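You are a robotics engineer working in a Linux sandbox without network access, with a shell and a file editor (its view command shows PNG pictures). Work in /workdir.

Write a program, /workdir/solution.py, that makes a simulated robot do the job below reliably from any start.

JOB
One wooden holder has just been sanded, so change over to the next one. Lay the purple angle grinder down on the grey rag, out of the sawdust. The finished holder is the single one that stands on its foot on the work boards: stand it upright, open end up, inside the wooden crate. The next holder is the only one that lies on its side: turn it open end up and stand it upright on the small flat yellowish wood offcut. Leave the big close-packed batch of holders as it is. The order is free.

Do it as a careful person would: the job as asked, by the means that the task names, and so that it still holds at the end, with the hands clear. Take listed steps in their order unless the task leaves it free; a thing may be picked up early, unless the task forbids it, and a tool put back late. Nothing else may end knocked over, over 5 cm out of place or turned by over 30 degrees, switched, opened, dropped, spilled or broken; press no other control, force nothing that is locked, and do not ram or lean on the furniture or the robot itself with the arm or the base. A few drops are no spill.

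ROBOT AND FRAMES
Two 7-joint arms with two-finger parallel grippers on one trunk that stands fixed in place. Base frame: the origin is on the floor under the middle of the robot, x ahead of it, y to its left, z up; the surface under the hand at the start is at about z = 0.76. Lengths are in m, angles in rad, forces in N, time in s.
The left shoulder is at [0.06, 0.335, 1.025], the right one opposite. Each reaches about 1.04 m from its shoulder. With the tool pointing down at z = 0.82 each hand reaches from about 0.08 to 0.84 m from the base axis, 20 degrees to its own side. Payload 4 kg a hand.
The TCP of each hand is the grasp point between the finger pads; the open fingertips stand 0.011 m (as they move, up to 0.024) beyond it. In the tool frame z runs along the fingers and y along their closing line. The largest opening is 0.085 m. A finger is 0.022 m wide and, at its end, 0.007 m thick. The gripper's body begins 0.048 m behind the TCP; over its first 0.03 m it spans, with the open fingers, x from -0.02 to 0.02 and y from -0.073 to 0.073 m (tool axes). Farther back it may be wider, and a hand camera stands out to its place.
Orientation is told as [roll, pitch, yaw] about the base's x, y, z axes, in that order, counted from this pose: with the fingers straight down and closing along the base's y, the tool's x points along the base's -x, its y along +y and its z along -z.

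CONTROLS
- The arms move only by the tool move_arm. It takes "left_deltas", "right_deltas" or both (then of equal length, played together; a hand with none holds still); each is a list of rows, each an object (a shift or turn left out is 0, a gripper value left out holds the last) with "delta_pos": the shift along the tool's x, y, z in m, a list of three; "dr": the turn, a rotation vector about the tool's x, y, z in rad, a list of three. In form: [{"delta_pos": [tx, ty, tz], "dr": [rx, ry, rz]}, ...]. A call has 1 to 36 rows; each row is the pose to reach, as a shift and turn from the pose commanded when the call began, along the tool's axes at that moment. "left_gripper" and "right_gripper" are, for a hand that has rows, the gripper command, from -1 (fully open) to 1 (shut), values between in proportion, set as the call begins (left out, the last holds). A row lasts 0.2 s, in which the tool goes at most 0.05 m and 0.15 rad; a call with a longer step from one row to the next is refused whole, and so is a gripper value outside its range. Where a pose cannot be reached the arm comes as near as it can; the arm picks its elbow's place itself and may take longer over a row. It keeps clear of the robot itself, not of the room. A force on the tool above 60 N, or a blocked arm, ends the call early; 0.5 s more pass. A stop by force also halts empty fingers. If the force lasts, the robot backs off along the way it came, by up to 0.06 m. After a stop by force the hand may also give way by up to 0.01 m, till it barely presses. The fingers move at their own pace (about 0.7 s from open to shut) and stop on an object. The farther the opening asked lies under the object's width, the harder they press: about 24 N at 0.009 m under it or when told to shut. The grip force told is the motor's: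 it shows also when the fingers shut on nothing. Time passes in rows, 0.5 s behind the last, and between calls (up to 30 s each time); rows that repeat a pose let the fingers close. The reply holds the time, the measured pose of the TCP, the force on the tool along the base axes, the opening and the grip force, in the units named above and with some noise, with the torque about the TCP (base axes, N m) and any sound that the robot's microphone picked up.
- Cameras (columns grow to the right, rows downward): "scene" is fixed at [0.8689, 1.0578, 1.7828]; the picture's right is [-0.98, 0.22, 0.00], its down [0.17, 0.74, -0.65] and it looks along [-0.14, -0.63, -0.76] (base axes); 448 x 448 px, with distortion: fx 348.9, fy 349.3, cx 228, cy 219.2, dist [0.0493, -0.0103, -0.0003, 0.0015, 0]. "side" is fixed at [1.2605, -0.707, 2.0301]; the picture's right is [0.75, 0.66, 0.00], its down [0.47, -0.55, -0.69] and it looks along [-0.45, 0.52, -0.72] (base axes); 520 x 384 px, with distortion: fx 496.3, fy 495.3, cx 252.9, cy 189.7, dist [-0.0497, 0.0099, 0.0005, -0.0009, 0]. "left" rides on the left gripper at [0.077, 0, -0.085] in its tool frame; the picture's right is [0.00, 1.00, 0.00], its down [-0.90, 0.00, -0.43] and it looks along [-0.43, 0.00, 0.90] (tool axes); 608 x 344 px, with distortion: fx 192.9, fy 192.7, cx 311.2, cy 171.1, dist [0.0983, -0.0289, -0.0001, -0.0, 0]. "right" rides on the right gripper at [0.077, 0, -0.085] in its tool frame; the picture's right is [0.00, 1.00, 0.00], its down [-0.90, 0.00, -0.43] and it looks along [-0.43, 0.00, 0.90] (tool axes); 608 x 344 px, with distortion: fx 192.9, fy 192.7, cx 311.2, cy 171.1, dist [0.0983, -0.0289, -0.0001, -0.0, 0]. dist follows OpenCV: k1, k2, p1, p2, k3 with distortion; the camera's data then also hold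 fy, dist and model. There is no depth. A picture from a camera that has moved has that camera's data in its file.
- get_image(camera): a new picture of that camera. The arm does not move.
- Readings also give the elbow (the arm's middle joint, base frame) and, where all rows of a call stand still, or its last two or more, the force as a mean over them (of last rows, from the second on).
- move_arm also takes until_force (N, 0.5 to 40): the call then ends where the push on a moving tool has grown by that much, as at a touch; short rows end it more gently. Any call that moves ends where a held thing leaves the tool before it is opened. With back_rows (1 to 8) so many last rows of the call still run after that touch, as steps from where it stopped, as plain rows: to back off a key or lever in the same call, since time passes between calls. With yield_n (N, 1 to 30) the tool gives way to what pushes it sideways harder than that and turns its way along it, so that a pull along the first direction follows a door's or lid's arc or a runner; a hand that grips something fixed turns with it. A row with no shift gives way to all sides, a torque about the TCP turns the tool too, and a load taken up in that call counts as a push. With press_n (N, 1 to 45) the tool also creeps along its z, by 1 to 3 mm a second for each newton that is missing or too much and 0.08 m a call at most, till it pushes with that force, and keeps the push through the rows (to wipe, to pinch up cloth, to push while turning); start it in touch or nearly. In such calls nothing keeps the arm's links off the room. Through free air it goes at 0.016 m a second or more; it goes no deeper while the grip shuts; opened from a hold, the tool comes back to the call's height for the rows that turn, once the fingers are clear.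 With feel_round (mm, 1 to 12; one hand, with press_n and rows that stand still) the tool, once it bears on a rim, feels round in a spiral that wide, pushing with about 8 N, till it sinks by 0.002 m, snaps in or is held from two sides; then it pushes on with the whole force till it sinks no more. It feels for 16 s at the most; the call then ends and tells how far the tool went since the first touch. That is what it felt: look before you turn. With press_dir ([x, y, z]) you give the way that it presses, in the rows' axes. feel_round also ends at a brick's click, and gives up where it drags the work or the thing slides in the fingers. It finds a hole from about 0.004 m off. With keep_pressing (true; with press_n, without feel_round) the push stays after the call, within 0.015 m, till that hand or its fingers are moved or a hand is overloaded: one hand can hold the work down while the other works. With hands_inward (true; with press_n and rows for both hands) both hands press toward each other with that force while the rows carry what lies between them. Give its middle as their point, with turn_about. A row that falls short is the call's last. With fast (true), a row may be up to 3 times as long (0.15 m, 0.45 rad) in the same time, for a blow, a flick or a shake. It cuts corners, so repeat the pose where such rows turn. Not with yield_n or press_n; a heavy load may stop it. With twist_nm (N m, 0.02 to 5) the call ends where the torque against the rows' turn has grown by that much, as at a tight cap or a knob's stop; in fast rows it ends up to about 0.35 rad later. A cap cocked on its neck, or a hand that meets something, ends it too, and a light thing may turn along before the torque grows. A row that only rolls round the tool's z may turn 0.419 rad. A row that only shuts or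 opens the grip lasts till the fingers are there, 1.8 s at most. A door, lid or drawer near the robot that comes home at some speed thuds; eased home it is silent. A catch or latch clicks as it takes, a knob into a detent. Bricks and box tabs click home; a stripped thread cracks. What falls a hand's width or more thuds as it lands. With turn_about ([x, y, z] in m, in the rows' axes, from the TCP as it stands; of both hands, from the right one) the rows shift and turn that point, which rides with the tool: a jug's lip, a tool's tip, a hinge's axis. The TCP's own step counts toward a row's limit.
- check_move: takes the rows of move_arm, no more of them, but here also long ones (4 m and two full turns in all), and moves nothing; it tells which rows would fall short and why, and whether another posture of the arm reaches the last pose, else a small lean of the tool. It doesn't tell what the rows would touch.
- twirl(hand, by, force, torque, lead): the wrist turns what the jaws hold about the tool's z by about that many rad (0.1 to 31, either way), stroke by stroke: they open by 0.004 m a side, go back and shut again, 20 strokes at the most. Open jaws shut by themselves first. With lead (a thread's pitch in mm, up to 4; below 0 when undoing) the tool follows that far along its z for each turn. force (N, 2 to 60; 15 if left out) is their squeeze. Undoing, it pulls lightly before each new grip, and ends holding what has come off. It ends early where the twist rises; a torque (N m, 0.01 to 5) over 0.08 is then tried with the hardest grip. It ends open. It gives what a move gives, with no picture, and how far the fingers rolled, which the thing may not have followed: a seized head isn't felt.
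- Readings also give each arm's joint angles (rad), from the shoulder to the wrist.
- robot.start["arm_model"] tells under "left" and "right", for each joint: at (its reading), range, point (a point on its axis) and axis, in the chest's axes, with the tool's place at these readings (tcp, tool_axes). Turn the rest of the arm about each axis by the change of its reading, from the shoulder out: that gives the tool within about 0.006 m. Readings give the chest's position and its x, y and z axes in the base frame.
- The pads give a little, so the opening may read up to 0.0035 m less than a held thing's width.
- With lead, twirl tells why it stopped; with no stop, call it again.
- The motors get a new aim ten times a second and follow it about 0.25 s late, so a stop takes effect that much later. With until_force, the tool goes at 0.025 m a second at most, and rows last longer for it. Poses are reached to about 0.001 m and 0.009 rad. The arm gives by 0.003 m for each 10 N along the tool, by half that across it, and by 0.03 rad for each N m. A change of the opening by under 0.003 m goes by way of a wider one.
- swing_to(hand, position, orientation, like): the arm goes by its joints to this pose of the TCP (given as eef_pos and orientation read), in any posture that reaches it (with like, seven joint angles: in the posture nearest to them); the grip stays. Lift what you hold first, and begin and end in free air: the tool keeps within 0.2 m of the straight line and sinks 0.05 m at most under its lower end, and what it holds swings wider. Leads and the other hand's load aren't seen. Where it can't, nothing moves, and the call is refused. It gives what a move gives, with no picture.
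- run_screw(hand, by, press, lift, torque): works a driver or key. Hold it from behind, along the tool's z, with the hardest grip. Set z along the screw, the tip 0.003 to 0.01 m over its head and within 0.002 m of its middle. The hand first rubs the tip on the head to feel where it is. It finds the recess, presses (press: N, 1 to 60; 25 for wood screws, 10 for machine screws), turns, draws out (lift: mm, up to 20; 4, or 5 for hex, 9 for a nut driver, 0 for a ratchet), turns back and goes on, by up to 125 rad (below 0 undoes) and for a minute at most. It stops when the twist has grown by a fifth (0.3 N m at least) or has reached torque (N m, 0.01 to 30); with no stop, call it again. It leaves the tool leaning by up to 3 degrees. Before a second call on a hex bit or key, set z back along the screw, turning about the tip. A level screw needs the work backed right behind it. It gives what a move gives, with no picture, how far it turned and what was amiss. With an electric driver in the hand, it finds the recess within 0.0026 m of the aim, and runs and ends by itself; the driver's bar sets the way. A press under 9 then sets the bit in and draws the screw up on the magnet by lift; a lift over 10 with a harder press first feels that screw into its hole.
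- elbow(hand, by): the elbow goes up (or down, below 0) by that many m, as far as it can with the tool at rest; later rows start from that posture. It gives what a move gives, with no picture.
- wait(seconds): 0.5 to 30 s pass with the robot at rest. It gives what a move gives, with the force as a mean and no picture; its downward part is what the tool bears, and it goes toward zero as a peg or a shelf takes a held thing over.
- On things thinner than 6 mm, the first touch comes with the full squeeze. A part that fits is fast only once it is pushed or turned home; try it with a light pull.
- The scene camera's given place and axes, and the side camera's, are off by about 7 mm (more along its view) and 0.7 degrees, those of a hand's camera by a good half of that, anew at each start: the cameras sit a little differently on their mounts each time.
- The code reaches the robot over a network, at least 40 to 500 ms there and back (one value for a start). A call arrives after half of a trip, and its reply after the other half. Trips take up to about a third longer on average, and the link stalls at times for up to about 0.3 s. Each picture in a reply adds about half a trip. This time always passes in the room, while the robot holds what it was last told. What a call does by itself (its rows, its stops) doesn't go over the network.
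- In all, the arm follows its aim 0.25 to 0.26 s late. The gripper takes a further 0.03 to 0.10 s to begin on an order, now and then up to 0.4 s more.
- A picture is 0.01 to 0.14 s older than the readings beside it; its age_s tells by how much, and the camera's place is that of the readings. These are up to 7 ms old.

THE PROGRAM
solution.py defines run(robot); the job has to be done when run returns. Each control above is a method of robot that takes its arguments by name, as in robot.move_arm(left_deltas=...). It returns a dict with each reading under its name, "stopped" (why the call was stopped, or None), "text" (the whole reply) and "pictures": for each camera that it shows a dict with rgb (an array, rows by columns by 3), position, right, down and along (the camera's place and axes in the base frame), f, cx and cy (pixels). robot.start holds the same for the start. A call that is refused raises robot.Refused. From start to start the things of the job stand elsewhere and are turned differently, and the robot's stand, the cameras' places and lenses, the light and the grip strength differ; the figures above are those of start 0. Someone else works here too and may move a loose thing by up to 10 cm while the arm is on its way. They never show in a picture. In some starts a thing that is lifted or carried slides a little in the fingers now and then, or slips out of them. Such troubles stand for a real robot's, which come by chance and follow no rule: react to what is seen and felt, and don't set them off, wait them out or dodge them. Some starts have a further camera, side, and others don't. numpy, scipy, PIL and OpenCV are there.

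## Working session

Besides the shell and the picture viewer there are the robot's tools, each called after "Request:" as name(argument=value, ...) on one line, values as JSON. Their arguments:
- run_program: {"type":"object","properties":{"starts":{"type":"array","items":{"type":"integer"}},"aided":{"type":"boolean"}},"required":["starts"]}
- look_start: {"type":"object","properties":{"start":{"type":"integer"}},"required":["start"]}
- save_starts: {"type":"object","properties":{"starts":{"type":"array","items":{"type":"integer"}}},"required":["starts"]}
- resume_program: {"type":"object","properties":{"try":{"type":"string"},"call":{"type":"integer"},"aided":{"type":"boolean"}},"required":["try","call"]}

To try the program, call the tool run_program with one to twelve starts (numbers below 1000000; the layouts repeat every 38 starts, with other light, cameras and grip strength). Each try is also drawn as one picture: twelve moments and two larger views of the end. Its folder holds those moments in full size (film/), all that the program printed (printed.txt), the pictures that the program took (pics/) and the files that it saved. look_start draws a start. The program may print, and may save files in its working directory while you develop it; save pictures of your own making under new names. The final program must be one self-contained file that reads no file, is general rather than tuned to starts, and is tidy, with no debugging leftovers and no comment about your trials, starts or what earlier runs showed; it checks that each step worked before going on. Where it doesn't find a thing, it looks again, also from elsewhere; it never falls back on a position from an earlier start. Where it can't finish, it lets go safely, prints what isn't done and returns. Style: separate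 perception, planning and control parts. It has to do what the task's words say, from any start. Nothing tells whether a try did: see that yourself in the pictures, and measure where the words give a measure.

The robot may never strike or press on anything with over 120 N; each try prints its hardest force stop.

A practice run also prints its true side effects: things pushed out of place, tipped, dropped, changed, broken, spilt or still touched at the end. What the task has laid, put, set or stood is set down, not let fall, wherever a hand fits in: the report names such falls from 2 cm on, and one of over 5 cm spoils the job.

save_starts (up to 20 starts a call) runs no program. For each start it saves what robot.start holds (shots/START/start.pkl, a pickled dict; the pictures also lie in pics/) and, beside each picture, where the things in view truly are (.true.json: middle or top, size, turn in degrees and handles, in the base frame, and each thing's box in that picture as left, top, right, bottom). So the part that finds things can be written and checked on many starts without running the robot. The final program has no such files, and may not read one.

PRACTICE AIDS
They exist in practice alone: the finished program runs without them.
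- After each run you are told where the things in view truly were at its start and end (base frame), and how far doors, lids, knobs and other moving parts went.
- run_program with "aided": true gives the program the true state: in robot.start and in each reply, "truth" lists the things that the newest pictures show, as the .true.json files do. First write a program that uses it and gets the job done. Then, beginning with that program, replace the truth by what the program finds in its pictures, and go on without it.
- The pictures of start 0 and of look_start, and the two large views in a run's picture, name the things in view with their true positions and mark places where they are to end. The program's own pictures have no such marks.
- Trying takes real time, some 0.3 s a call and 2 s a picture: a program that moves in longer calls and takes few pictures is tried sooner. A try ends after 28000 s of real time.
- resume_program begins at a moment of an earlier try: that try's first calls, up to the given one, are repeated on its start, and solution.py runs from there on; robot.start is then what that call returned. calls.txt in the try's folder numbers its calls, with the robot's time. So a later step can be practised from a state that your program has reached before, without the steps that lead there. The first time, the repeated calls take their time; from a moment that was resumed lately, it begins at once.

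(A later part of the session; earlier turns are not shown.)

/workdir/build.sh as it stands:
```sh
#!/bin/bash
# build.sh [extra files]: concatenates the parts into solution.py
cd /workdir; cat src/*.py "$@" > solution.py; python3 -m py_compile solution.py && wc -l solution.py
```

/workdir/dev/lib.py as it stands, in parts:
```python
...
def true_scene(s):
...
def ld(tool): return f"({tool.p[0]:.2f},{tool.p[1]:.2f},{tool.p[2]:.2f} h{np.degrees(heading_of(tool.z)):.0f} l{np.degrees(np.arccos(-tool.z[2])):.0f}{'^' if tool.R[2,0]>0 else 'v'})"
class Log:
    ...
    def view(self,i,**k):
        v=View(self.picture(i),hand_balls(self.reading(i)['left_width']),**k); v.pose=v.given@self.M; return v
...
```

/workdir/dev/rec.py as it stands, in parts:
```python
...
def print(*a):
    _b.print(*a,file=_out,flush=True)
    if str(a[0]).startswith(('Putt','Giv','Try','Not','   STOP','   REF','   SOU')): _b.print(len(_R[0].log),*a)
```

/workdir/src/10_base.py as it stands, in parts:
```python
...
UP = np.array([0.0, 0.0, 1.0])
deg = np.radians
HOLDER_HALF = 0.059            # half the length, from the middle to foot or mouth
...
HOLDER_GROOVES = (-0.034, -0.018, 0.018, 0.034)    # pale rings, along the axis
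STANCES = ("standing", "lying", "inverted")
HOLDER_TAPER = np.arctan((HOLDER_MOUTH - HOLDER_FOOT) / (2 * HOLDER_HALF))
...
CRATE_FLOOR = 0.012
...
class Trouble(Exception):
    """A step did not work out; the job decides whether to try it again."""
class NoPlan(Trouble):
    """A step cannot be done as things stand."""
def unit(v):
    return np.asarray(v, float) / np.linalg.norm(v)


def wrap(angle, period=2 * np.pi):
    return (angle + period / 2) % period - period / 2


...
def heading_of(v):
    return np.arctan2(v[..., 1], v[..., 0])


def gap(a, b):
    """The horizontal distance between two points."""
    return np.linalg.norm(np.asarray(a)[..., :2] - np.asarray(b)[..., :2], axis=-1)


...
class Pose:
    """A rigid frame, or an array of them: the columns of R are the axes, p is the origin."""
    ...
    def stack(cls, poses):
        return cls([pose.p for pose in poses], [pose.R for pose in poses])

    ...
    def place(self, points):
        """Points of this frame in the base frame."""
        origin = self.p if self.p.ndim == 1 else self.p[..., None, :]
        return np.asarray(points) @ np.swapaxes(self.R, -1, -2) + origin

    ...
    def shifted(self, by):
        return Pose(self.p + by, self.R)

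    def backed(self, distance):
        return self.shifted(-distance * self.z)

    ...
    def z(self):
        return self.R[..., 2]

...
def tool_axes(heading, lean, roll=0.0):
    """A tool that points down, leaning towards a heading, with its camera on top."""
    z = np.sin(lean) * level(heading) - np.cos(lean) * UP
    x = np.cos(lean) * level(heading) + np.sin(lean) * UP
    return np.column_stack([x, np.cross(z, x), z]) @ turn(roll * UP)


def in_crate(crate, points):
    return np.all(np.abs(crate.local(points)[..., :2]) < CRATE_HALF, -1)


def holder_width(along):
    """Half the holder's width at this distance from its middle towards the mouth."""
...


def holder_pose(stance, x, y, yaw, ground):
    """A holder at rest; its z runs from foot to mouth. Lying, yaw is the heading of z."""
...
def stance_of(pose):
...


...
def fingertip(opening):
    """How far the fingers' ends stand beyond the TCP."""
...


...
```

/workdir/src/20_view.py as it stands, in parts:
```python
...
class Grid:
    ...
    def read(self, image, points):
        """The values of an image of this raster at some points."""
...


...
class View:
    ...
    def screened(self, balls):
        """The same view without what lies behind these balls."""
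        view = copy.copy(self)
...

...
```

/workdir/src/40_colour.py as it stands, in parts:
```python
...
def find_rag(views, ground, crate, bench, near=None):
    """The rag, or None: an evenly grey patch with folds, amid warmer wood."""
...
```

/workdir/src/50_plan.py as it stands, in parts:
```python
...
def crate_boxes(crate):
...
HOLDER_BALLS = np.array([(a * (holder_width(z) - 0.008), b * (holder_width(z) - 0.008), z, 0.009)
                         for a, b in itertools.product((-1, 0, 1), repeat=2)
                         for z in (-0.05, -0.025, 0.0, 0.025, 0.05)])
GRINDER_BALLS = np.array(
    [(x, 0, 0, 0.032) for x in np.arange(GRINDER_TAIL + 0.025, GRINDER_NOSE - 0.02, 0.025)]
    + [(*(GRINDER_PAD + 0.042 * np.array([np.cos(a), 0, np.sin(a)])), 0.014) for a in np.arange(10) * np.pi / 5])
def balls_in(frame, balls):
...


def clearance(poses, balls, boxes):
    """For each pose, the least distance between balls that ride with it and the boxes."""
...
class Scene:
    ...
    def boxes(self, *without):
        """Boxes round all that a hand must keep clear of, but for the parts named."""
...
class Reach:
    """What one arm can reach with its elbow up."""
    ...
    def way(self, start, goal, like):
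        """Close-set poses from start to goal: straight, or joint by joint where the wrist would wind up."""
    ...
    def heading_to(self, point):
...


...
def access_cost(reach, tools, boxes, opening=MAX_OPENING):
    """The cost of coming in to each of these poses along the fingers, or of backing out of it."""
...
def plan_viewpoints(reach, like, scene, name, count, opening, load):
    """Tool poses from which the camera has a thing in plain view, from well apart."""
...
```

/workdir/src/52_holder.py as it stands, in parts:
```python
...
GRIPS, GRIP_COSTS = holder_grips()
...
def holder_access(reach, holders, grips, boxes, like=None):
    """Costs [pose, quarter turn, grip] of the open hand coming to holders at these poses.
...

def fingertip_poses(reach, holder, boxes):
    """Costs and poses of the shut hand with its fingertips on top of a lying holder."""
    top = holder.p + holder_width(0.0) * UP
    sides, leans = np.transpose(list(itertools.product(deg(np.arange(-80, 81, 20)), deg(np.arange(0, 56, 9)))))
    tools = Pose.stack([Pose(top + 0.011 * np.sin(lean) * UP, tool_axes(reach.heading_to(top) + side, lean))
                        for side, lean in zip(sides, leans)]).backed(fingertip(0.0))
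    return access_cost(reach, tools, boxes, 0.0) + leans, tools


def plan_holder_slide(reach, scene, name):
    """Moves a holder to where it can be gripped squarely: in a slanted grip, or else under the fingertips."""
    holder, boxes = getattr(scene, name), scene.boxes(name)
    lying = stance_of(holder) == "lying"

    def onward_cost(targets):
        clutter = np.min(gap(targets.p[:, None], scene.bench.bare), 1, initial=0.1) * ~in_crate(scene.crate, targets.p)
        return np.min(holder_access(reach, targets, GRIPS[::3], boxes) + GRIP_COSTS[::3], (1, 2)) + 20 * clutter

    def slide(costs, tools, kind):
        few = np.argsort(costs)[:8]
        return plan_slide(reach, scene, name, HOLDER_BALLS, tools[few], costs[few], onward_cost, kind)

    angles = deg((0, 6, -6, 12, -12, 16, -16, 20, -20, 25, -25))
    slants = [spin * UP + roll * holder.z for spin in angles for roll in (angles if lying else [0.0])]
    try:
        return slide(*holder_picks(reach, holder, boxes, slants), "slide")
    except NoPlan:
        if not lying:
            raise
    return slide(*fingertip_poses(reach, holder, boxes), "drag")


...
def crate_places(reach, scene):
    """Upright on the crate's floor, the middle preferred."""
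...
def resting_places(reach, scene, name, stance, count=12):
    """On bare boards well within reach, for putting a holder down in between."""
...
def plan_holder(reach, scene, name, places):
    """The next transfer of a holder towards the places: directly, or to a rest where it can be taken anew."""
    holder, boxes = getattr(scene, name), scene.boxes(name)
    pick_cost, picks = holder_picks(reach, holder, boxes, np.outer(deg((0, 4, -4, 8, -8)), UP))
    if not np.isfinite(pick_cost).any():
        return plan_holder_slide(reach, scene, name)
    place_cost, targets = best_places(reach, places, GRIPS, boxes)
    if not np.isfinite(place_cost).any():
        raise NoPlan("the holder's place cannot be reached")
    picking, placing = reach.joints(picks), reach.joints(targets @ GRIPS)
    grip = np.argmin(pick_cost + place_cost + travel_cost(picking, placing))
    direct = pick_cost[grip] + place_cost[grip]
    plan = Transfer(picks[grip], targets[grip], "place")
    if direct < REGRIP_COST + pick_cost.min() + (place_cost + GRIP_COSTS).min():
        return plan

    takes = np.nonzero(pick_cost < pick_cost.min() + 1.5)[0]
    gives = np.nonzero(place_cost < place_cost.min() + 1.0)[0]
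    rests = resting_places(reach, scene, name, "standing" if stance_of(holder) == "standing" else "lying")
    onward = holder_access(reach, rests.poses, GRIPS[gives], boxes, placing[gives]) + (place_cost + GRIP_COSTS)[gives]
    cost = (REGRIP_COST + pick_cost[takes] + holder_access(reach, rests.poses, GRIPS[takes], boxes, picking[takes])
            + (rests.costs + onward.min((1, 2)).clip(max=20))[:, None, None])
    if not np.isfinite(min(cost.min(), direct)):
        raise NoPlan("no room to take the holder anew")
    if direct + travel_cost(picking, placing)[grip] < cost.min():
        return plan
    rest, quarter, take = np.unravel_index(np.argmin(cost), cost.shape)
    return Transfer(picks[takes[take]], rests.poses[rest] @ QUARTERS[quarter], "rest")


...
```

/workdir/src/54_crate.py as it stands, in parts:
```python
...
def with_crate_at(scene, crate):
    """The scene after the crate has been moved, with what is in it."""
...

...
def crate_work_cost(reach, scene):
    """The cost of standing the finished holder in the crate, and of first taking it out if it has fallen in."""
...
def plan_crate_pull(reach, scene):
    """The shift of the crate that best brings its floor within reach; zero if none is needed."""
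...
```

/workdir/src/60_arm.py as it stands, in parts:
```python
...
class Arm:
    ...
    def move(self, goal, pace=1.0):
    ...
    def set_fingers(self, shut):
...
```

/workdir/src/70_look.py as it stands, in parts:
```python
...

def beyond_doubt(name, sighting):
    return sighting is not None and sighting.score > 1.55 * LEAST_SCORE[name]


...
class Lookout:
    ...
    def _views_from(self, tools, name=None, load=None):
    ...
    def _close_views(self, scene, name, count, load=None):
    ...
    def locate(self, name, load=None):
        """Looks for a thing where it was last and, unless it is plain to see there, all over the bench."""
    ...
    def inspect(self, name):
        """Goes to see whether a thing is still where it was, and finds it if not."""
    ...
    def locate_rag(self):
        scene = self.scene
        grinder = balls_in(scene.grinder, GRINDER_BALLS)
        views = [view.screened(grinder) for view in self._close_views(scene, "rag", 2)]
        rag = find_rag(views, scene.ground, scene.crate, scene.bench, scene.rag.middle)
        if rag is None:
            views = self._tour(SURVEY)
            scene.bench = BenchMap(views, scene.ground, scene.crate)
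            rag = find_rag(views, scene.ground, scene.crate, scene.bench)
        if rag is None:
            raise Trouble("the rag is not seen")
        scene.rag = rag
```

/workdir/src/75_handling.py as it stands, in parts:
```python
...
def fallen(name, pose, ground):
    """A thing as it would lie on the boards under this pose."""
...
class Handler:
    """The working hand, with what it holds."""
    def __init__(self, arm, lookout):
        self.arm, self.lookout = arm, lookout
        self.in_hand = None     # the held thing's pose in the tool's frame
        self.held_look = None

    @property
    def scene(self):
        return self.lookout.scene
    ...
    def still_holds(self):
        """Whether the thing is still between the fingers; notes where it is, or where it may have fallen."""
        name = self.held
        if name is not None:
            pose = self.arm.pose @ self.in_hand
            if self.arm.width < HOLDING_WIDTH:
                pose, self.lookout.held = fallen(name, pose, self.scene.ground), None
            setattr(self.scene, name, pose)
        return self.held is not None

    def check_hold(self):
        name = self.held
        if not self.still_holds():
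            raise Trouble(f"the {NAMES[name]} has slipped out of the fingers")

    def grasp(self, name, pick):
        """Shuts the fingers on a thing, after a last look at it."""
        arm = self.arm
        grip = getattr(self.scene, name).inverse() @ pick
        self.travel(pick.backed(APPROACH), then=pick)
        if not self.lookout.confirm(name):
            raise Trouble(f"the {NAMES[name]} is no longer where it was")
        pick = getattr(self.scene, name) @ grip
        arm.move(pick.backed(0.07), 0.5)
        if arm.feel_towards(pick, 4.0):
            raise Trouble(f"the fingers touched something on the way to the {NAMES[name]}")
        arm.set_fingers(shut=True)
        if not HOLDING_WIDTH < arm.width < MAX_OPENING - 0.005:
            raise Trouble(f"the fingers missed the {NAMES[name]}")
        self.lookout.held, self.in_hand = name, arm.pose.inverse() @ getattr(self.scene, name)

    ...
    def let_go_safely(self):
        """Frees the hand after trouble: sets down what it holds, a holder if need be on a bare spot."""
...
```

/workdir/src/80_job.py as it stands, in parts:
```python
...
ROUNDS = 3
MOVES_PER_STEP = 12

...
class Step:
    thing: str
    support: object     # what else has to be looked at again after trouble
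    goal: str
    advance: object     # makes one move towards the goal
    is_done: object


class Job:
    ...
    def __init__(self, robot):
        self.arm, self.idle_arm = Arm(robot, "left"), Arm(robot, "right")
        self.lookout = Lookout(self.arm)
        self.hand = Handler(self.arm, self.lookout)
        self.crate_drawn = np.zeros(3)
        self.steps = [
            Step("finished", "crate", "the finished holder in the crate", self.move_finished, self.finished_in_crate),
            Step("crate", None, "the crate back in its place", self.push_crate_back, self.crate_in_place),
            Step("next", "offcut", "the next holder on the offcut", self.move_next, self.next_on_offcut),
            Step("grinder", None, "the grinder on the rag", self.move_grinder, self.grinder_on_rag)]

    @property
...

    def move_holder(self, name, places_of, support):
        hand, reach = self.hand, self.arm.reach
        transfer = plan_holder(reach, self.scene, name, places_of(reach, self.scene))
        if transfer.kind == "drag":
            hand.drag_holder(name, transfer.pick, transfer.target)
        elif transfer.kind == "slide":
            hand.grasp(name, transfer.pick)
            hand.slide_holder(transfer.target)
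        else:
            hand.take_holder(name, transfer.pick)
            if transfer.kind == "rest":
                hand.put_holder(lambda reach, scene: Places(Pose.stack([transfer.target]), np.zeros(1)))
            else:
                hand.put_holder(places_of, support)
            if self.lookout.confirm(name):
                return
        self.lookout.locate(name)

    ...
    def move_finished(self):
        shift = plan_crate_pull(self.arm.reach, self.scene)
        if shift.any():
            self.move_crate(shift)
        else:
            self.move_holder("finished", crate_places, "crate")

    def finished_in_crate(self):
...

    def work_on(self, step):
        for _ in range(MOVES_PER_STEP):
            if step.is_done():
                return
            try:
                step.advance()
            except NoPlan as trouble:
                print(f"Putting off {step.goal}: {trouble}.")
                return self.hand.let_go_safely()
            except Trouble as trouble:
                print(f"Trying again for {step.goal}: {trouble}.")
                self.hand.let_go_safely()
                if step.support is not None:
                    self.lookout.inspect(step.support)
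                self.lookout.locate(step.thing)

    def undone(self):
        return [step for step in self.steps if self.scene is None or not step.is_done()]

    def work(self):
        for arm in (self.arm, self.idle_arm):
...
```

View /workdir/pics/sheet.png

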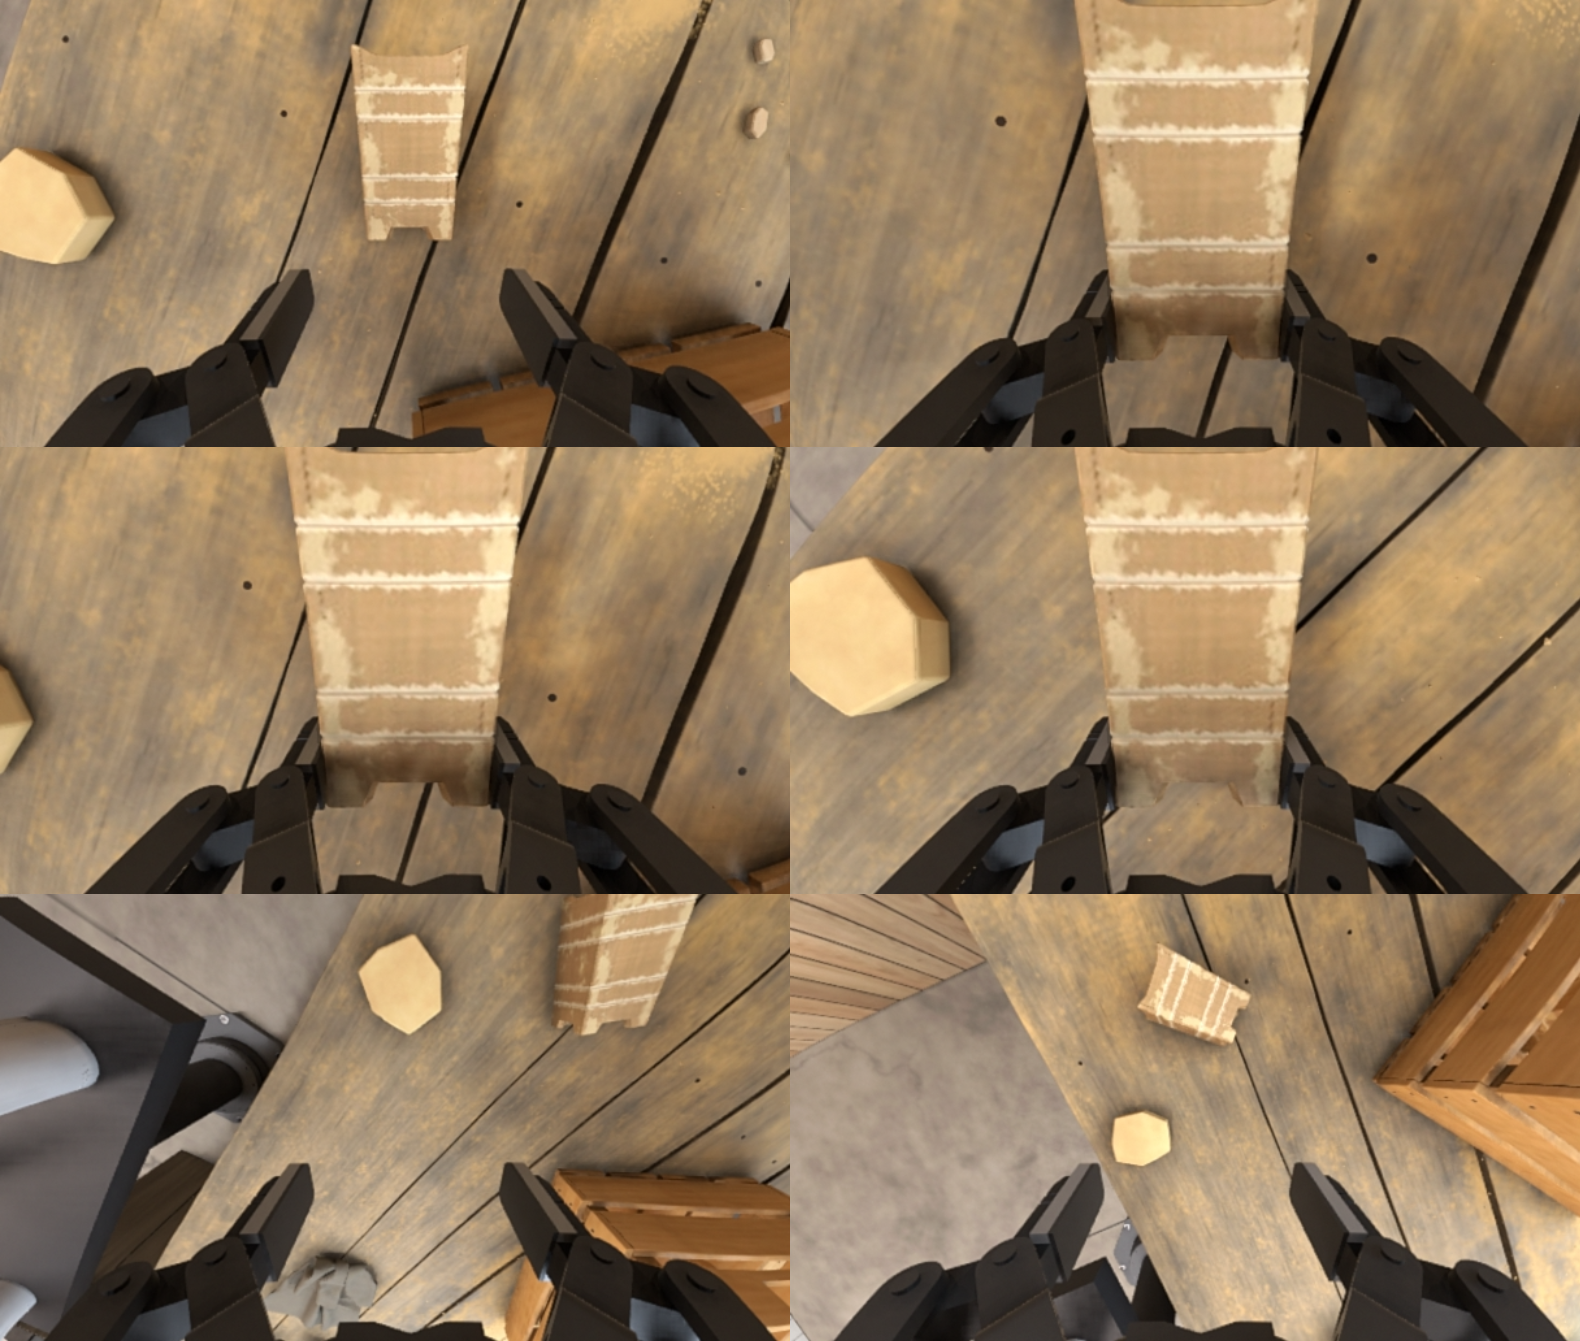

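```bash
cd /workdir && python3 - <<'E'
import re
def sub(f,a,b,n=1):
    s=open(f).read(); assert s.count(a)>=1,(f,a); assert n!=1 or s.count(a)==1,(f,a,s.count(a)); open(f,'w').write(s.replace(a,b))
f='src/75_handling.py'
sub(f,"""        self.held_look = None

    @property""","""        self.held_look = None
        self.dropped = set()    # things that have slipped out and not been set down since

    @property""")
sub(f,"""                pose, self.lookout.held = fallen(name, pose, self.scene.ground), None
""","""                pose, self.lookout.held = fallen(name, pose, self.scene.ground), None
                self.dropped.add(name)
""")
sub(f,"""        self.still_holds()
        self.arm.set_fingers(shut=False)""","""        if self.still_holds():
            self.dropped.discard(self.held)
        self.arm.set_fingers(shut=False)""")
f='src/80_job.py'
sub(f,"MOVES_PER_STEP = 12","MOVES_PER_STEP = 16")
sub(f,"""    thing: str
    support: object     # what else has to be looked at again after trouble
    goal: str
    advance: object     # makes one move towards the goal
    is_done: object
""","""    thing: str
    concerns: tuple     # what has to be looked at again after trouble, in this order
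    goal: str
    advance: object     # makes one move towards the goal
    in_place: object
""")
sub(f,"""            Step("finished", "crate", "the finished holder in the crate", self.move_finished, self.finished_in_crate),
            Step("crate", None, "the crate back in its place", self.push_crate_back, self.crate_in_place),
            Step("next", "offcut", "the next holder on the offcut", self.move_next, self.next_on_offcut),
            Step("grinder", None, "the grinder on the rag", self.move_grinder, self.grinder_on_rag)]
""","""            Step("finished", ("crate", "finished"), "standing the finished holder in the crate",
                 self.move_finished, self.finished_in_crate),
            Step("crate", ("crate",), "pushing the crate back", self.push_crate_back, self.crate_in_place),
            Step("next", ("next", "offcut"), "standing the next holder on the offcut",
                 self.move_next, self.next_on_offcut),
            Step("grinder", ("grinder",), "laying the grinder on the rag", self.move_grinder, self.grinder_on_rag)]
""")
sub(f,"""            self.move_holder("finished", crate_places, "crate")
""","""            inside = in_crate(self.scene.crate, self.scene.finished.p)
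            self.move_holder("finished", crate_places, None if inside else "crate")
""")
sub(f,"""    def move_holder(self, name, places_of, support):
        hand""","""    def move_holder(self, name, places_of, support):
        \"\"\"One transfer of a holder; the support, if one is named, is looked at on the way.\"\"\"
        hand""")
sub(f,"""    def work_on(self, step):
        for _ in range(MOVES_PER_STEP):
            if step.is_done():""","""    def is_done(self, step):
        \"\"\"A thing that has fallen into its place has yet to be set down there.\"\"\"
        return self.scene is not None and step.in_place() and step.thing not in self.hand.dropped

    def work_on(self, step):
        for _ in range(MOVES_PER_STEP):
            if self.is_done(step):""")
sub(f,"""                print(f"Putting off {step.goal}: {trouble}.")
                return self.hand.let_go_safely()
            except Trouble as trouble:
                print(f"Trying again for {step.goal}: {trouble}.")
                self.hand.let_go_safely()
                if step.support is not None:
                    self.lookout.inspect(step.support)
                self.lookout.locate(step.thing)

    def undone(self):
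        return [step for step in self.steps if self.scene is None or not step.is_done()]
""","""                raise
            except Trouble as trouble:
                print(f"Trouble with {step.goal}: {trouble}.")
                self.hand.let_go_safely()
                for name in step.concerns:
                    look = self.lookout.locate if name == step.thing else self.lookout.inspect
                    look(name)

    def undone(self):
        return [step for step in self.steps if not self.is_done(step)]
""")
sub(f,"            except NoPlan as trouble:\n","            except NoPlan:\n")
sub(f,"""                    print(f"Putting off {step.goal}: {trouble}.")
            for name""","""                    print(f"Putting off {step.goal}: {trouble}.")
                    self.hand.let_go_safely()
            for name""")
sub(f,"""        except Trouble as trouble:
            print(f"Giving up: {trouble}.")""","""        except Exception as error:    # whatever has gone wrong, the hand has to let go
            print(f"Giving up: {error}.")""")
f='src/70_look.py'
sub(f,"""        arm = self.arm
        return self._views_from(plan_viewpoints(arm.reach, arm.joints, scene, name, count, arm.width, load), name, load)
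""","""        \"\"\"Views of a thing from near by, without what may have been put on it.\"\"\"
        arm = self.arm
        tools = plan_viewpoints(arm.reach, arm.joints, scene, name, count, arm.width, load)
        views = self._views_from(tools, name, load)
        if name in COVERS and load is None:
            cover, balls = COVERS[name]
            return [view.screened(balls_in(getattr(scene, cover), balls)) for view in views]
        return views
""")
sub(f,"""

def beyond_doubt""","""COVERS = {"offcut": ("next", HOLDER_BALLS), "rag": ("grinder", GRINDER_BALLS)}


def beyond_doubt""")
sub(f,"""        grinder = balls_in(scene.grinder, GRINDER_BALLS)
        views = [view.screened(grinder) for view in self._close_views(scene, "rag", 2)]
        rag = find_rag(views, scene.ground""","""        rag = find_rag(self._close_views(scene, "rag", 2), scene.ground""")
f='src/52_holder.py'
s=open(f).read()
a=s.index("def fingertip_poses"); b=s.index("def plan_holder_slide")
s=s[:a]+'''def fingertip_poses(reach, holder, boxes):
    """Costs and poses of the shut hand with its fingertips on top of a holder that lies, or stands on its mouth."""
    lying = stance_of(holder) == "lying"
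    top = holder.p + (holder_width(0.0) if lying else HOLDER_HALF - 0.008) * UP
    along = unit(holder.R[:, 2 if lying else 0] * (1, 1, 0))
    spots = [a * (0.025 if lying else 0.01) * along + b * 0.01 * np.cross(UP, along)
             for a, b in itertools.product((-1, 0, 1), repeat=2)]
    tools, costs = [], []
    for side, lean in itertools.product(deg(np.arange(-100, 101, 20)), deg(np.arange(-27, 56, 9))):
        axes = tool_axes(reach.heading_to(top) + side, lean)
        tools += [Pose(top + spot + 0.011 * abs(np.sin(lean)) * UP, axes) for spot in spots]
        costs += [abs(lean) + 30 * np.linalg.norm(spot) for spot in spots]
    tools = Pose.stack(tools).backed(fingertip(0.0))
    return access_cost(reach, tools, boxes, 0.0) + costs, tools


'''+s[b:]
s=s.replace("""        if not lying:
            raise
""","""        if stance_of(holder) == "standing":
            raise
""")
open(f,'w').write(s)
sub('dev/rec.py',"('Putt','Giv','Try','Not'","('Putt','Giv','Try','Trou','Not'")
E
sed -n 8,25p src/70_look.py; cat dev/t_crate.py; python3 - <<'E'
import sys; sys.path.insert(0,'/workdir/dev')
from lib import *
print(open('/workdir/runs/018_start3/trace.txt').read()[-2500:])
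E
```

```text
SURVEY = [(0.42, 0.50, 1.14, -40, 20, 0), (0.40, 0.65, 1.12, 40, 20, 0), (0.55, 0.85, 1.12, 20, 35, 0),
          (0.72, 0.65, 1.20, 10, 50, 0), (0.72, 0.35, 1.20, 35, 45, 0), (0.82, 0.22, 1.12, -10, 50, 0),
          (0.70, -0.02, 1.10, -5, 40, -30), (0.52, 0.18, 1.12, -50, 25, 0)]
SECOND_SURVEY = [(0.45, 0.30, 1.15, 0, 20, 0), (0.70, 0.10, 1.15, -30, 40, 0), (0.90, 0.35, 1.15, 0, 60, 0),
                 (0.85, 0.70, 1.18, 25, 60, 0), (0.62, 0.75, 1.15, 60, 35, 0), (0.48, 0.55, 1.15, 10, 20, 0)]

MODELS = {"crate": CRATE_WIRES, "offcut": OFFCUT_WIRES, "finished": HOLDER_WIRES, "next": HOLDER_WIRES,
          "grinder": GRINDER_BODY}
LEAST_SCORE = {"crate": 0.25, "offcut": 0.35, "finished": 0.27, "next": 0.27, "grinder": 0.25}
LEEWAY = {"crate": 0.015, "offcut": 0.008, "finished": 0.015, "next": 0.015, "grinder": 0.022}
COVERS = {"offcut": ("next", HOLDER_BALLS), "rag": ("grinder", GRINDER_BALLS)}


def beyond_doubt(name, sighting):
    return sighting is not None and sighting.score > 1.55 * LEAST_SCORE[name]


def trusted(name, sighting):
import sys; sys.path.insert(0,'/workdir/dev')
from lib import *
import re
for run in sys.argv[1:]:
    L=Log(run)
    for line in open(f'/workdir/runs/{run}/trace.txt'):
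        m=re.match(r'\s*(\d+) see crate',line)
        if not m: continue
        n=int(m.group(1)); idx=[i for i in L.pics if i<=n]; idx=idx if len(idx)==8 else idx[-3:]
        V=[L.view(i) for i in idx]; T=[tr(L.truth(i),'crate') for i in idx]; T=[t for t in T if t][-1]
        true=flat_pose(*T['top'][:2],L.z,deg(T['yaw']))
        s=find_crate(V,L.z,true.p+[0.01,0.01,0])
        t=CRATE_WIRES.refine(V,lambda x,y,a:flat_pose(x,y,L.z,a),(*true.p[:2],true.yaw),(0.001,0.001,0.01),None,3)
        print(run,n,f'found {s.score:.2f}',np.round((s.pose.p-true.p)[:2]*1000),f'{np.degrees(wrap(s.pose.yaw-true.yaw,np.pi)):.1f}',f'| from truth {t.score:.2f}',np.round((t.pose.p-true.p)[:2]*1000),flush=True)
 feel_towards False left 0mm (0.647,0.801,0.826 h105 l23^)
 276 grasp 0.0635
 280 find 0.49 d[0, -1, -27] 2deg err[0, 1, 2] tilt 89/87
Trying again for the next holder on the offcut: the holder has slid to the ends of the fingers.
 282 feel_towards True left 68mm (0.647,0.801,0.852 h105 l23^)
 291 track 0.79 d[0, 1, 0] err[0, 1, -9] tilt 0/0
 306 see next 0.56 [0.641 0.825 0.816] err[0, 1, 2] tilt 87/87
 306 plan_holder (0.646,0.806,0.815 h107 l23^) skew 0 -> [0.424 0.628 0.816] rest
 312 track 0.48 d[1, 1, 0] err[1, 2, 2] tilt 87/87
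 314 feel_towards False left 2mm (0.648,0.806,0.814 h107 l23^)
 315 grasp 0.0655
 319 find 0.52 d[0, 1, 0] 1deg err[-1, 3, 2] tilt 86/87
Try CHAOS drop at [0.626 0.818 0.931] lying
   SOUND 322 heard thud
Trying again for the next holder on the offcut: chaos.
 332 track 0.80 d[0, 1, 0] err[0, 1, -9] tilt 0/0
 343 see next 0.57 [0.627 0.796 0.816] err[0, 1, 2] tilt 87/87
 343 plan_holder (0.627,0.796,0.816 h106 l13^) skew 0 -> [0.424 0.628 0.816] rest
 349 track 0.52 d[1, 1, 0] err[1, 2, 2] tilt 87/87
 351 feel_towards False left 1mm (0.628,0.797,0.815 h105 l13^)
 352 grasp 0.0662
 356 find 0.49 d[0, 0, 0] 0deg err[0, 2, 2] tilt 87/87
 365 find 0.44 d[0, 0, -2] 1deg err[1, 1, 1] tilt 86/87
 367 feel_towards True left 18mm (0.423,0.628,0.817 h59 l12^)
 370 track 0.47 d[0, 1, 0] err[2, 2, 2] tilt 87/87
 370 plan_holder (0.424,0.629,0.816 h-120 l7v) skew 0 -> [0.502 0.76  0.865] place
 374 track 0.48 d[-1, -1, 0] err[1, 1, 2] tilt 87/87
 376 feel_towards False left 2mm (0.425,0.627,0.816 h-122 l7v)
 377 grasp 0.0693
 381 find 0.59 d[0, 0, 0] 0deg err[1, 0, 2] tilt 87/87
 385 find 0.56 d[0, 0, -1] 1deg err[0, 0, 1] tilt 55/55
 386 track 0.67 d[0, -2, 0] err[0, -2, -9] tilt 0/0
 397 find 0.49 d[2, 7, 2] 2deg err[0, -1, 1] tilt 2/2
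 399 feel_towards True left 18mm (0.501,0.750,0.864 h77 l78^)
 402 track 0.47 d[2, -2, 0] err[1, -2, 2] tilt 0/0
 411 track 0.43 d[0, 2, 0] err[0, 0, 2] tilt 0/0
 416 track 0.57 d[-1, -1, 0] err[0, 1, 2] tilt 87/87
Putting off the finished holder in the crate: the finished holder can be neither lifted where it is nor slid to a better place.
 420 track 0.49 d[0, 0, 0] err[0, 0, 2] tilt 0/0
 425 track 0.56 d[0, 0, 0] err[0, 1, 2] tilt 87/87
Putting off the finished holder in the crate: the finished holder can be neither lifted where it is nor slid to a better place.
 431 track 0.47 d[0, 0, 0] err[0, 0, 2] tilt 0/0
 434 track 0.55 d[0, 0, 0] err[0, 1, 2] tilt 87/87
Not done: the finished holder in the crate.
```

```bash
cd /workdir && cat > dev/t_incrate.py <<'E'
import sys; sys.path.insert(0,'/workdir/dev')
from lib import *
rng=np.random.default_rng(int(sys.argv[1])); n=int(sys.argv[2]); ok=0; tot=0
def simulate(reach,S):
    log=[]
    for k in range(8):
        shift=plan_crate_pull(reach,S)
        if shift.any(): S=with_crate_at(S,S.crate.shifted(shift)); log.append(f'pull{np.linalg.norm(shift):.2f}'); continue
        t=plan_holder(reach,S,'finished',crate_places(reach,S)); log.append(t.kind+ld(t.pick)[-10:])
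        S=replace(S,finished=t.target)
        if t.kind=='place': return log
    raise NoPlan('loop '+str(log))
for s in [int(x) for x in sys.argv[3:]]:
    S,st=true_scene(s); reach=Reach(st,'left')
    sh=plan_crate_pull(reach,S); S=with_crate_at(S,S.crate.shifted(sh))
    for k in range(n):
        stance=rng.choice(['lying']*5+['inverted'])
        while True:
            loc=np.r_[rng.uniform(-1,1,2)*[0.16,0.11],0]; p=S.crate.place(loc)
            h=holder_pose(stance,p[0],p[1],rng.uniform(0,2*np.pi),S.ground+CRATE_FLOOR)
            c=clearance(h,HOLDER_BALLS,crate_boxes(S.crate))
            if 0.0<c<0.02: break
        t0=time.time(); tot+=1
        try: r=simulate(reach,replace(S,finished=h)); ok+=1
        except NoPlan as e: r='FAIL '+str(e)
        print(s,stance,loc[:2].round(3),f'{np.degrees(wrap(heading_of(h.z)-S.crate.yaw)):.0f}',f'd={gap(h.p,reach.shoulder):.2f}',r,f'{time.time()-t0:.0f}s',flush=True)
print(ok,tot)
E
(timeout 550 python3 dev/t_incrate.py 1 4 3 1 7 12 > /tmp/a.txt 2>&1 &  timeout 550 python3 dev/t_incrate.py 2 4 19 26 4 10 > /tmp/b.txt 2>&1; wait); cat /tmp/a.txt /tmp/b.txt
```

```text
3 lying [-0.117 -0.021] -124 d=0.89 ['pull0.14', 'rest h73 l23^)', 'placeh-30 l47v)'] 76s
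3 lying [0.036 0.092] 177 d=0.75 ['dragh-33 l36^)', 'rest h14 l23^)', 'placeh-90 l47v)'] 70s
3 lying [0.109 0.002] -13 d=0.67 ['resth-176 l3v)', 'placeh-60 l47v)'] 20s
3 lying [0.059 0.063] -128 d=0.72 ['rest h69 l13^)', 'placeh-90 l47v)'] 20s
1 lying [-0.081  0.059] -97 d=0.99 ['pull0.20', 'slide h-4 l16^)', 'rest h76 l13^)', 'placeh-45 l47v)'] 60s
1 lying [ 0.061 -0.071] -30 d=0.90 ['pull0.18', 'slide h63 l12v)', 'rest h-37 l7^)', 'placeh-45 l47v)'] 56s
1 lying [0.042 0.068] -50 d=0.87 ['pull0.16', 'resth-57 l17^)', 'placeh-45 l47v)'] 39s
1 lying [-0.078  0.058] 78 d=0.99 ['pull0.20', 'slide4 h6 l17^)', 'rest h71 l17^)', 'placeh105 l42v)'] 58s
7 lying [0.093 0.057] -114 d=1.02 ['pull0.18', 'pull0.08', 'place h27 l37^)'] 54s
19 inverted [-0.142 -0.05 ] 97 d=0.84 FAIL no room to take the holder anew 61s
19 lying [0.15 0.04] 91 d=1.00 ['pull0.16', 'pull0.10', 'drag h43 l36^)', 'resth-39 l17^)', 'placeh-30 l37v)'] 81s
19 lying [0.036 0.072] 129 d=0.89 ['pull0.12', 'drag h50 l27^)', 'rest h-1 l17^)', 'placeh-30 l47v)'] 68s
19 lying [0.029 0.058] 97 d=0.90 ['pull0.12', 'pull0.12', 'slide h70 l12v)', 'rest h-33 l7^)', 'placeh-60 l47v)'] 83s
26 lying [-0.105 -0.07 ] -87 d=0.73 ['pull0.10', 'slide h153 l7v)', 'resth-143 l3v)', 'placeh120 l47v)'] 69s
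26 lying [0.02 0.06] 79 d=0.90 ['rest h23 l33^)', 'placeh-75 l47v)'] 11s
26 inverted [-0.067 -0.087] -33 d=0.73 FAIL no room to take the holder anew 58s
26 lying [ 0.125 -0.057] 111 d=0.84 ['pull0.12', 'slideh-18 l12^)', 'rest h55 l13^)', 'placeh-90 l47v)'] 70s
4 inverted [0.132 0.052] 123 d=0.77 FAIL the finished holder can be neither lifted where it is nor slid to a better place 3s
4 lying [-0.124 -0.067] -81 d=0.90 ['dragh-14 l36^)', 'rest h24 l23^)', 'placeh-90 l47v)'] 18s
4 inverted [0.073 0.09 ] -98 d=0.73 FAIL the finished holder can be neither lifted where it is nor slid to a better place 2s
```

```bash
cd /workdir && python3 - <<'E'
import sys; sys.path.insert(0,'/workdir/dev')
from lib import *
for i,g in enumerate(GRIPS[k] for k in range(len(GRIPS))):
    lean=np.degrees(np.arccos(-g.z[2]))
    if lean>115: print(i,i%3==0,round(lean),g.p.round(3),GRIP_COSTS[i].round(2))
print(len(GRIPS))
S,st=true_scene(4); reach=Reach(st,'left')
sh=plan_crate_pull(reach,S); print(sh); S=with_crate_at(S,S.crate.shifted(sh))
p=S.crate.place((0.132,0.052,0)); h=holder_pose('inverted',p[0],p[1],deg(20),S.ground+CRATE_FLOOR); S=replace(S,finished=h)
c,t=fingertip_poses(reach,h,S.boxes('finished')); print(np.sort(c)[:5])
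m=Pose((*S.crate.p[:2],h.p[2]),h.R); print(gap(m.p,reach.shoulder),holder_access(reach,Pose.stack([m]),GRIPS,S.boxes('finished')).min())
E
```

```text
122 False 120 [-0.   -0.   -0.02] 0.16
123 True 120 [-0.   -0.   -0.02] 0.26
124 False 120 [-0.01  -0.    -0.026] 0.34
125 False 120 [-0.01  -0.    -0.026] 0.44
126 True 120 [-0.   -0.   -0.04] 0.32
127 False 120 [-0.   -0.   -0.04] 0.42
128 False 120 [-0.01  -0.    -0.046] 0.5
129 True 120 [-0.01  -0.    -0.046] 0.6
130 False 130 [-0.009 -0.    -0.028] 0.34
131 False 130 [-0.009 -0.    -0.028] 0.44
132 True 130 [-0.   -0.   -0.04] 0.32
133 False 130 [-0.   -0.   -0.04] 0.42
134 False 130 [-0.009 -0.    -0.048] 0.5
135 True 130 [-0.009 -0.    -0.048] 0.6
136 False 140 [-0.008 -0.    -0.029] 0.34
137 False 140 [-0.008 -0.    -0.029] 0.44
138 True 140 [-0.   -0.   -0.04] 0.32
139 False 140 [-0.   -0.   -0.04] 0.42
140 False 140 [-0.008 -0.    -0.049] 0.5
141 True 140 [-0.008 -0.    -0.049] 0.6
142 False 150 [-0.006 -0.    -0.03 ] 0.34
143 False 150 [-0.006 -0.    -0.03 ] 0.44
144 True 150 [-0.   -0.   -0.04] 0.32
145 False 150 [-0.   -0.   -0.04] 0.42
146 False 150 [-0.006 -0.    -0.05 ] 0.5
147 True 150 [-0.006 -0.    -0.05 ] 0.6
148 False 165 [-0.   -0.   -0.02] 0.16
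149 False 165 [-0.   -0.   -0.02] 0.26
150 True 165 [-0.003 -0.    -0.032] 0.34
151 False 165 [-0.003 -0.    -0.032] 0.44
152 False 165 [-0.   -0.   -0.04] 0.32
153 True 165 [-0.   -0.   -0.04] 0.42
154 False 165 [-0.003 -0.    -0.052] 0.5
155 False 165 [-0.003 -0.    -0.052] 0.6
156
[-0.19318517 -0.05176381  0.        ]
[1.59051276 1.66250939 1.78754857 1.84617346 1.92491747]
0.8172786429396126 0.6534552783422575
```

```bash
cd /workdir && python3 - <<'E'
def sub(f,a,b,n=1):
    s=open(f).read(); assert s.count(a)==1,(f,a,s.count(a)); open(f,'w').write(s.replace(a,b))
sub('src/52_holder.py','''    rests = resting_places(reach, scene, name, "standing" if stance_of(holder) == "standing" else "lying")
''','''    to_be_laid = stance_of(holder) == "inverted" and not in_crate(scene.crate, holder.p)
    rests = resting_places(reach, scene, name, "lying" if to_be_laid else stance_of(holder))
''')
E
python3 - <<'E'
import sys; sys.path.insert(0,'/workdir/dev')
from lib import *
S,st=true_scene(4); reach=Reach(st,'left')
sh=plan_crate_pull(reach,S); print(sh); S=with_crate_at(S,S.crate.shifted(sh))
for yaw in (0,20,45,70):
    p=S.crate.place((0.132,0.052,0)); h=holder_pose('inverted',p[0],p[1],deg(yaw),S.ground+CRATE_FLOOR); S1=replace(S,finished=h)
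    print(yaw,clearance(h,HOLDER_BALLS,crate_boxes(S.crate)),'work',crate_work_cost(reach,S1))
    try:
        t=plan_holder_slide(reach,S1,'finished'); print(t.kind,ld(t.pick),t.target.p)
    except NoPlan as e: print(e)
    m=Pose((*S.crate.p[:2],h.p[2]),h.R); print('   mid',holder_access(reach,Pose.stack([m]),GRIPS,S.boxes('finished')).min(),holder_access(reach,Pose.stack([m]),GRIPS[::3],S.boxes('finished')).min())
E
```

```text
[-0.19318517 -0.05176381  0.        ]
0 0.014492364938996112 work 5.223805998047311
drag (0.77,0.64,0.93 h64 l27^) [0.79503725 0.56736945 0.853     ]
   mid 0.5693440612291667 0.5695944821571908
20 0.018245308638059232 work 5.287674742202649
drag (0.77,0.63,0.93 h64 l27^) [0.78877303 0.60954568 0.853     ]
   mid 0.6534552783422575 0.6535769123620752
45 0.010742444367348706 work 4.796750394942942
drag (0.77,0.63,0.93 h64 l27^) [0.77972992 0.60432463 0.853     ]
   mid 0.2453756931241366 0.2530600354229404
70 0.010033681344367796 work 4.714565882840881
drag (0.77,0.64,0.93 h64 l27^) [0.79615671 0.61692935 0.853     ]
   mid 0.17729725762530665 0.17729725762530665
```

```bash
cd /workdir && sed -i "s/stance=rng.choice(\['lying'\]\*5+\['inverted'\])/stance=rng.choice(os.environ.get('ST','lying').split(','))/; s/np.degrees(wrap(heading_of(h.z)-S.crate.yaw))/np.degrees(wrap(heading_of(h.R[:,2 if stance==\"lying\" else 0])-S.crate.yaw))/" dev/t_incrate.py && (ST=inverted timeout 400 python3 dev/t_incrate.py 1 5 4 26 > /tmp/a.txt 2>&1 &  ST=standing timeout 400 python3 dev/t_incrate.py 2 4 19 26 4 10 > /tmp/b.txt 2>&1; wait); cat /tmp/a.txt /tmp/b.txt
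```

```text
4 inverted [-0.151  0.056] 89 d=0.78 ['dragh-37 l27^)', 'rest h14 l15^)', 'resth-75 l60v)', 'placeh105 l47v)'] 28s
4 inverted [-0.015 -0.081] 40 d=0.90 ['rest h51 l50^)', 'resth105 l50^)', 'placeh105 l47v)'] 20s
4 inverted [0.148 0.049] 90 d=0.78 ['drag h65 l27^)', 'rest h15 l15^)', 'resth-75 l60v)', 'placeh105 l47v)'] 23s
4 inverted [-0.071 -0.075] -116 d=0.90 ['resth-11 l40^)', 'rest h60 l70^)', 'placeh105 l47v)'] 19s
4 inverted [ 0.005 -0.085] 119 d=0.90 ['rest h44 l50^)', 'resth105 l50^)', 'placeh105 l47v)'] 20s
26 inverted [-0.14   0.031] 3 d=0.82 ['pull0.10', 'drag h80 l27^)', 'rest h37 l15^)', 'resth-45 l60v)', 'placeh135 l37v)'] 82s
26 inverted [-0.099 -0.092] 4 d=0.72 FAIL the finished holder can be neither lifted where it is nor slid to a better place 49s
26 inverted [0.116 0.083] -134 d=0.96 ['pull0.04', 'resth-10 l50^)', 'rest h75 l80^)', 'placeh135 l47v)'] 43s
26 inverted [0.105 0.085] -66 d=0.96 ['slide h-7 l50^)', 'resth-32 l50^)', 'rest h75 l80^)', 'placeh135 l47v)'] 43s
19 standing [-0.131  0.022] -148 d=0.80 ['pull0.12', 'pull0.12', 'placeh-98 l10v)'] 62s
19 standing [0.004 0.086] -131 d=0.86 ['pull0.16', 'pull0.10', 'place h99 l50^)'] 52s
19 standing [ 0.062 -0.086] -12 d=1.01 FAIL the finished holder can be neither lifted where it is nor slid to a better place 53s
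19 standing [-0.095  0.085] -165 d=0.78 ['pull0.16', 'pull0.12', 'placeh155 l10v)'] 53s
26 standing [-0.02   0.086] -83 d=0.91 ['place h41 l45^)'] 7s
26 standing [-0.014  0.088] -3 d=0.91 ['place h31 l45^)'] 5s
26 standing [-0.128 -0.011] -128 d=0.78 ['pull0.06', 'place h86 l30^)'] 21s
26 standing [-0.065  0.094] -22 d=0.90 ['place h12 l40^)'] 7s
4 standing [ 0.105 -0.086] -84 d=0.91 ['place h21 l40^)'] 7s
4 standing [0.129 0.081] -179 d=0.74 FAIL the finished holder can be neither lifted where it is nor slid to a better place 3s
4 standing [-0.132 -0.054] 118 d=0.88 ['placeh-39 l55^)'] 7s
4 standing [ 0.102 -0.084] -117 d=0.91 ['slide h58 l55^)', 'placeh-12 l40^)'] 12s
10 standing [0.062 0.086] 78 d=0.79 ['place h87 l45^)'] 15s
10 standing [ 0.145 -0.076] 177 d=0.85 FAIL the finished holder can be neither lifted where it is nor slid to a better place 26s
10 standing [0.076 0.084] 31 d=0.80 ['place h44 l45^)'] 33s
```

```bash
cd /workdir && cat > dev/chaos2.py <<'E'


# ---- dev: forced drop right over the place, once for each thing
_done=set()
def _drop(h,rise):
    name=h.held; _done.add(name); arm=h.arm
    if rise: arm.shift(rise*UP,0.4)
    print('Try CHAOS drop of',name,(arm.pose@h.in_hand).p.round(3))
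    arm.set_fingers(shut=False); arm.move(arm.pose.backed(0.09)); arm.set_fingers(shut=True); raise Trouble('chaos')
_sd=Handler.set_down
def _sd2(self,target):
    final=stance_of(target)=='standing' and target.p[2]-HOLDER_HALF>self.scene.ground+0.005
    if final and self.held not in _done: _drop(self,0.0 if self.held=='next' else 0.03)
    _sd(self,target)
Handler.set_down=_sd2
_lg=Handler.lower_grinder
def _lg2(self):
    if 'grinder' not in _done and self.arm.pose.p[2]>self.scene.ground+0.08: _drop(self,0)
    _lg(self)
Handler.lower_grinder=_lg2
E
./build.sh dev/rec.py dev/chaos2.py
```

```text
2569 solution.py
```

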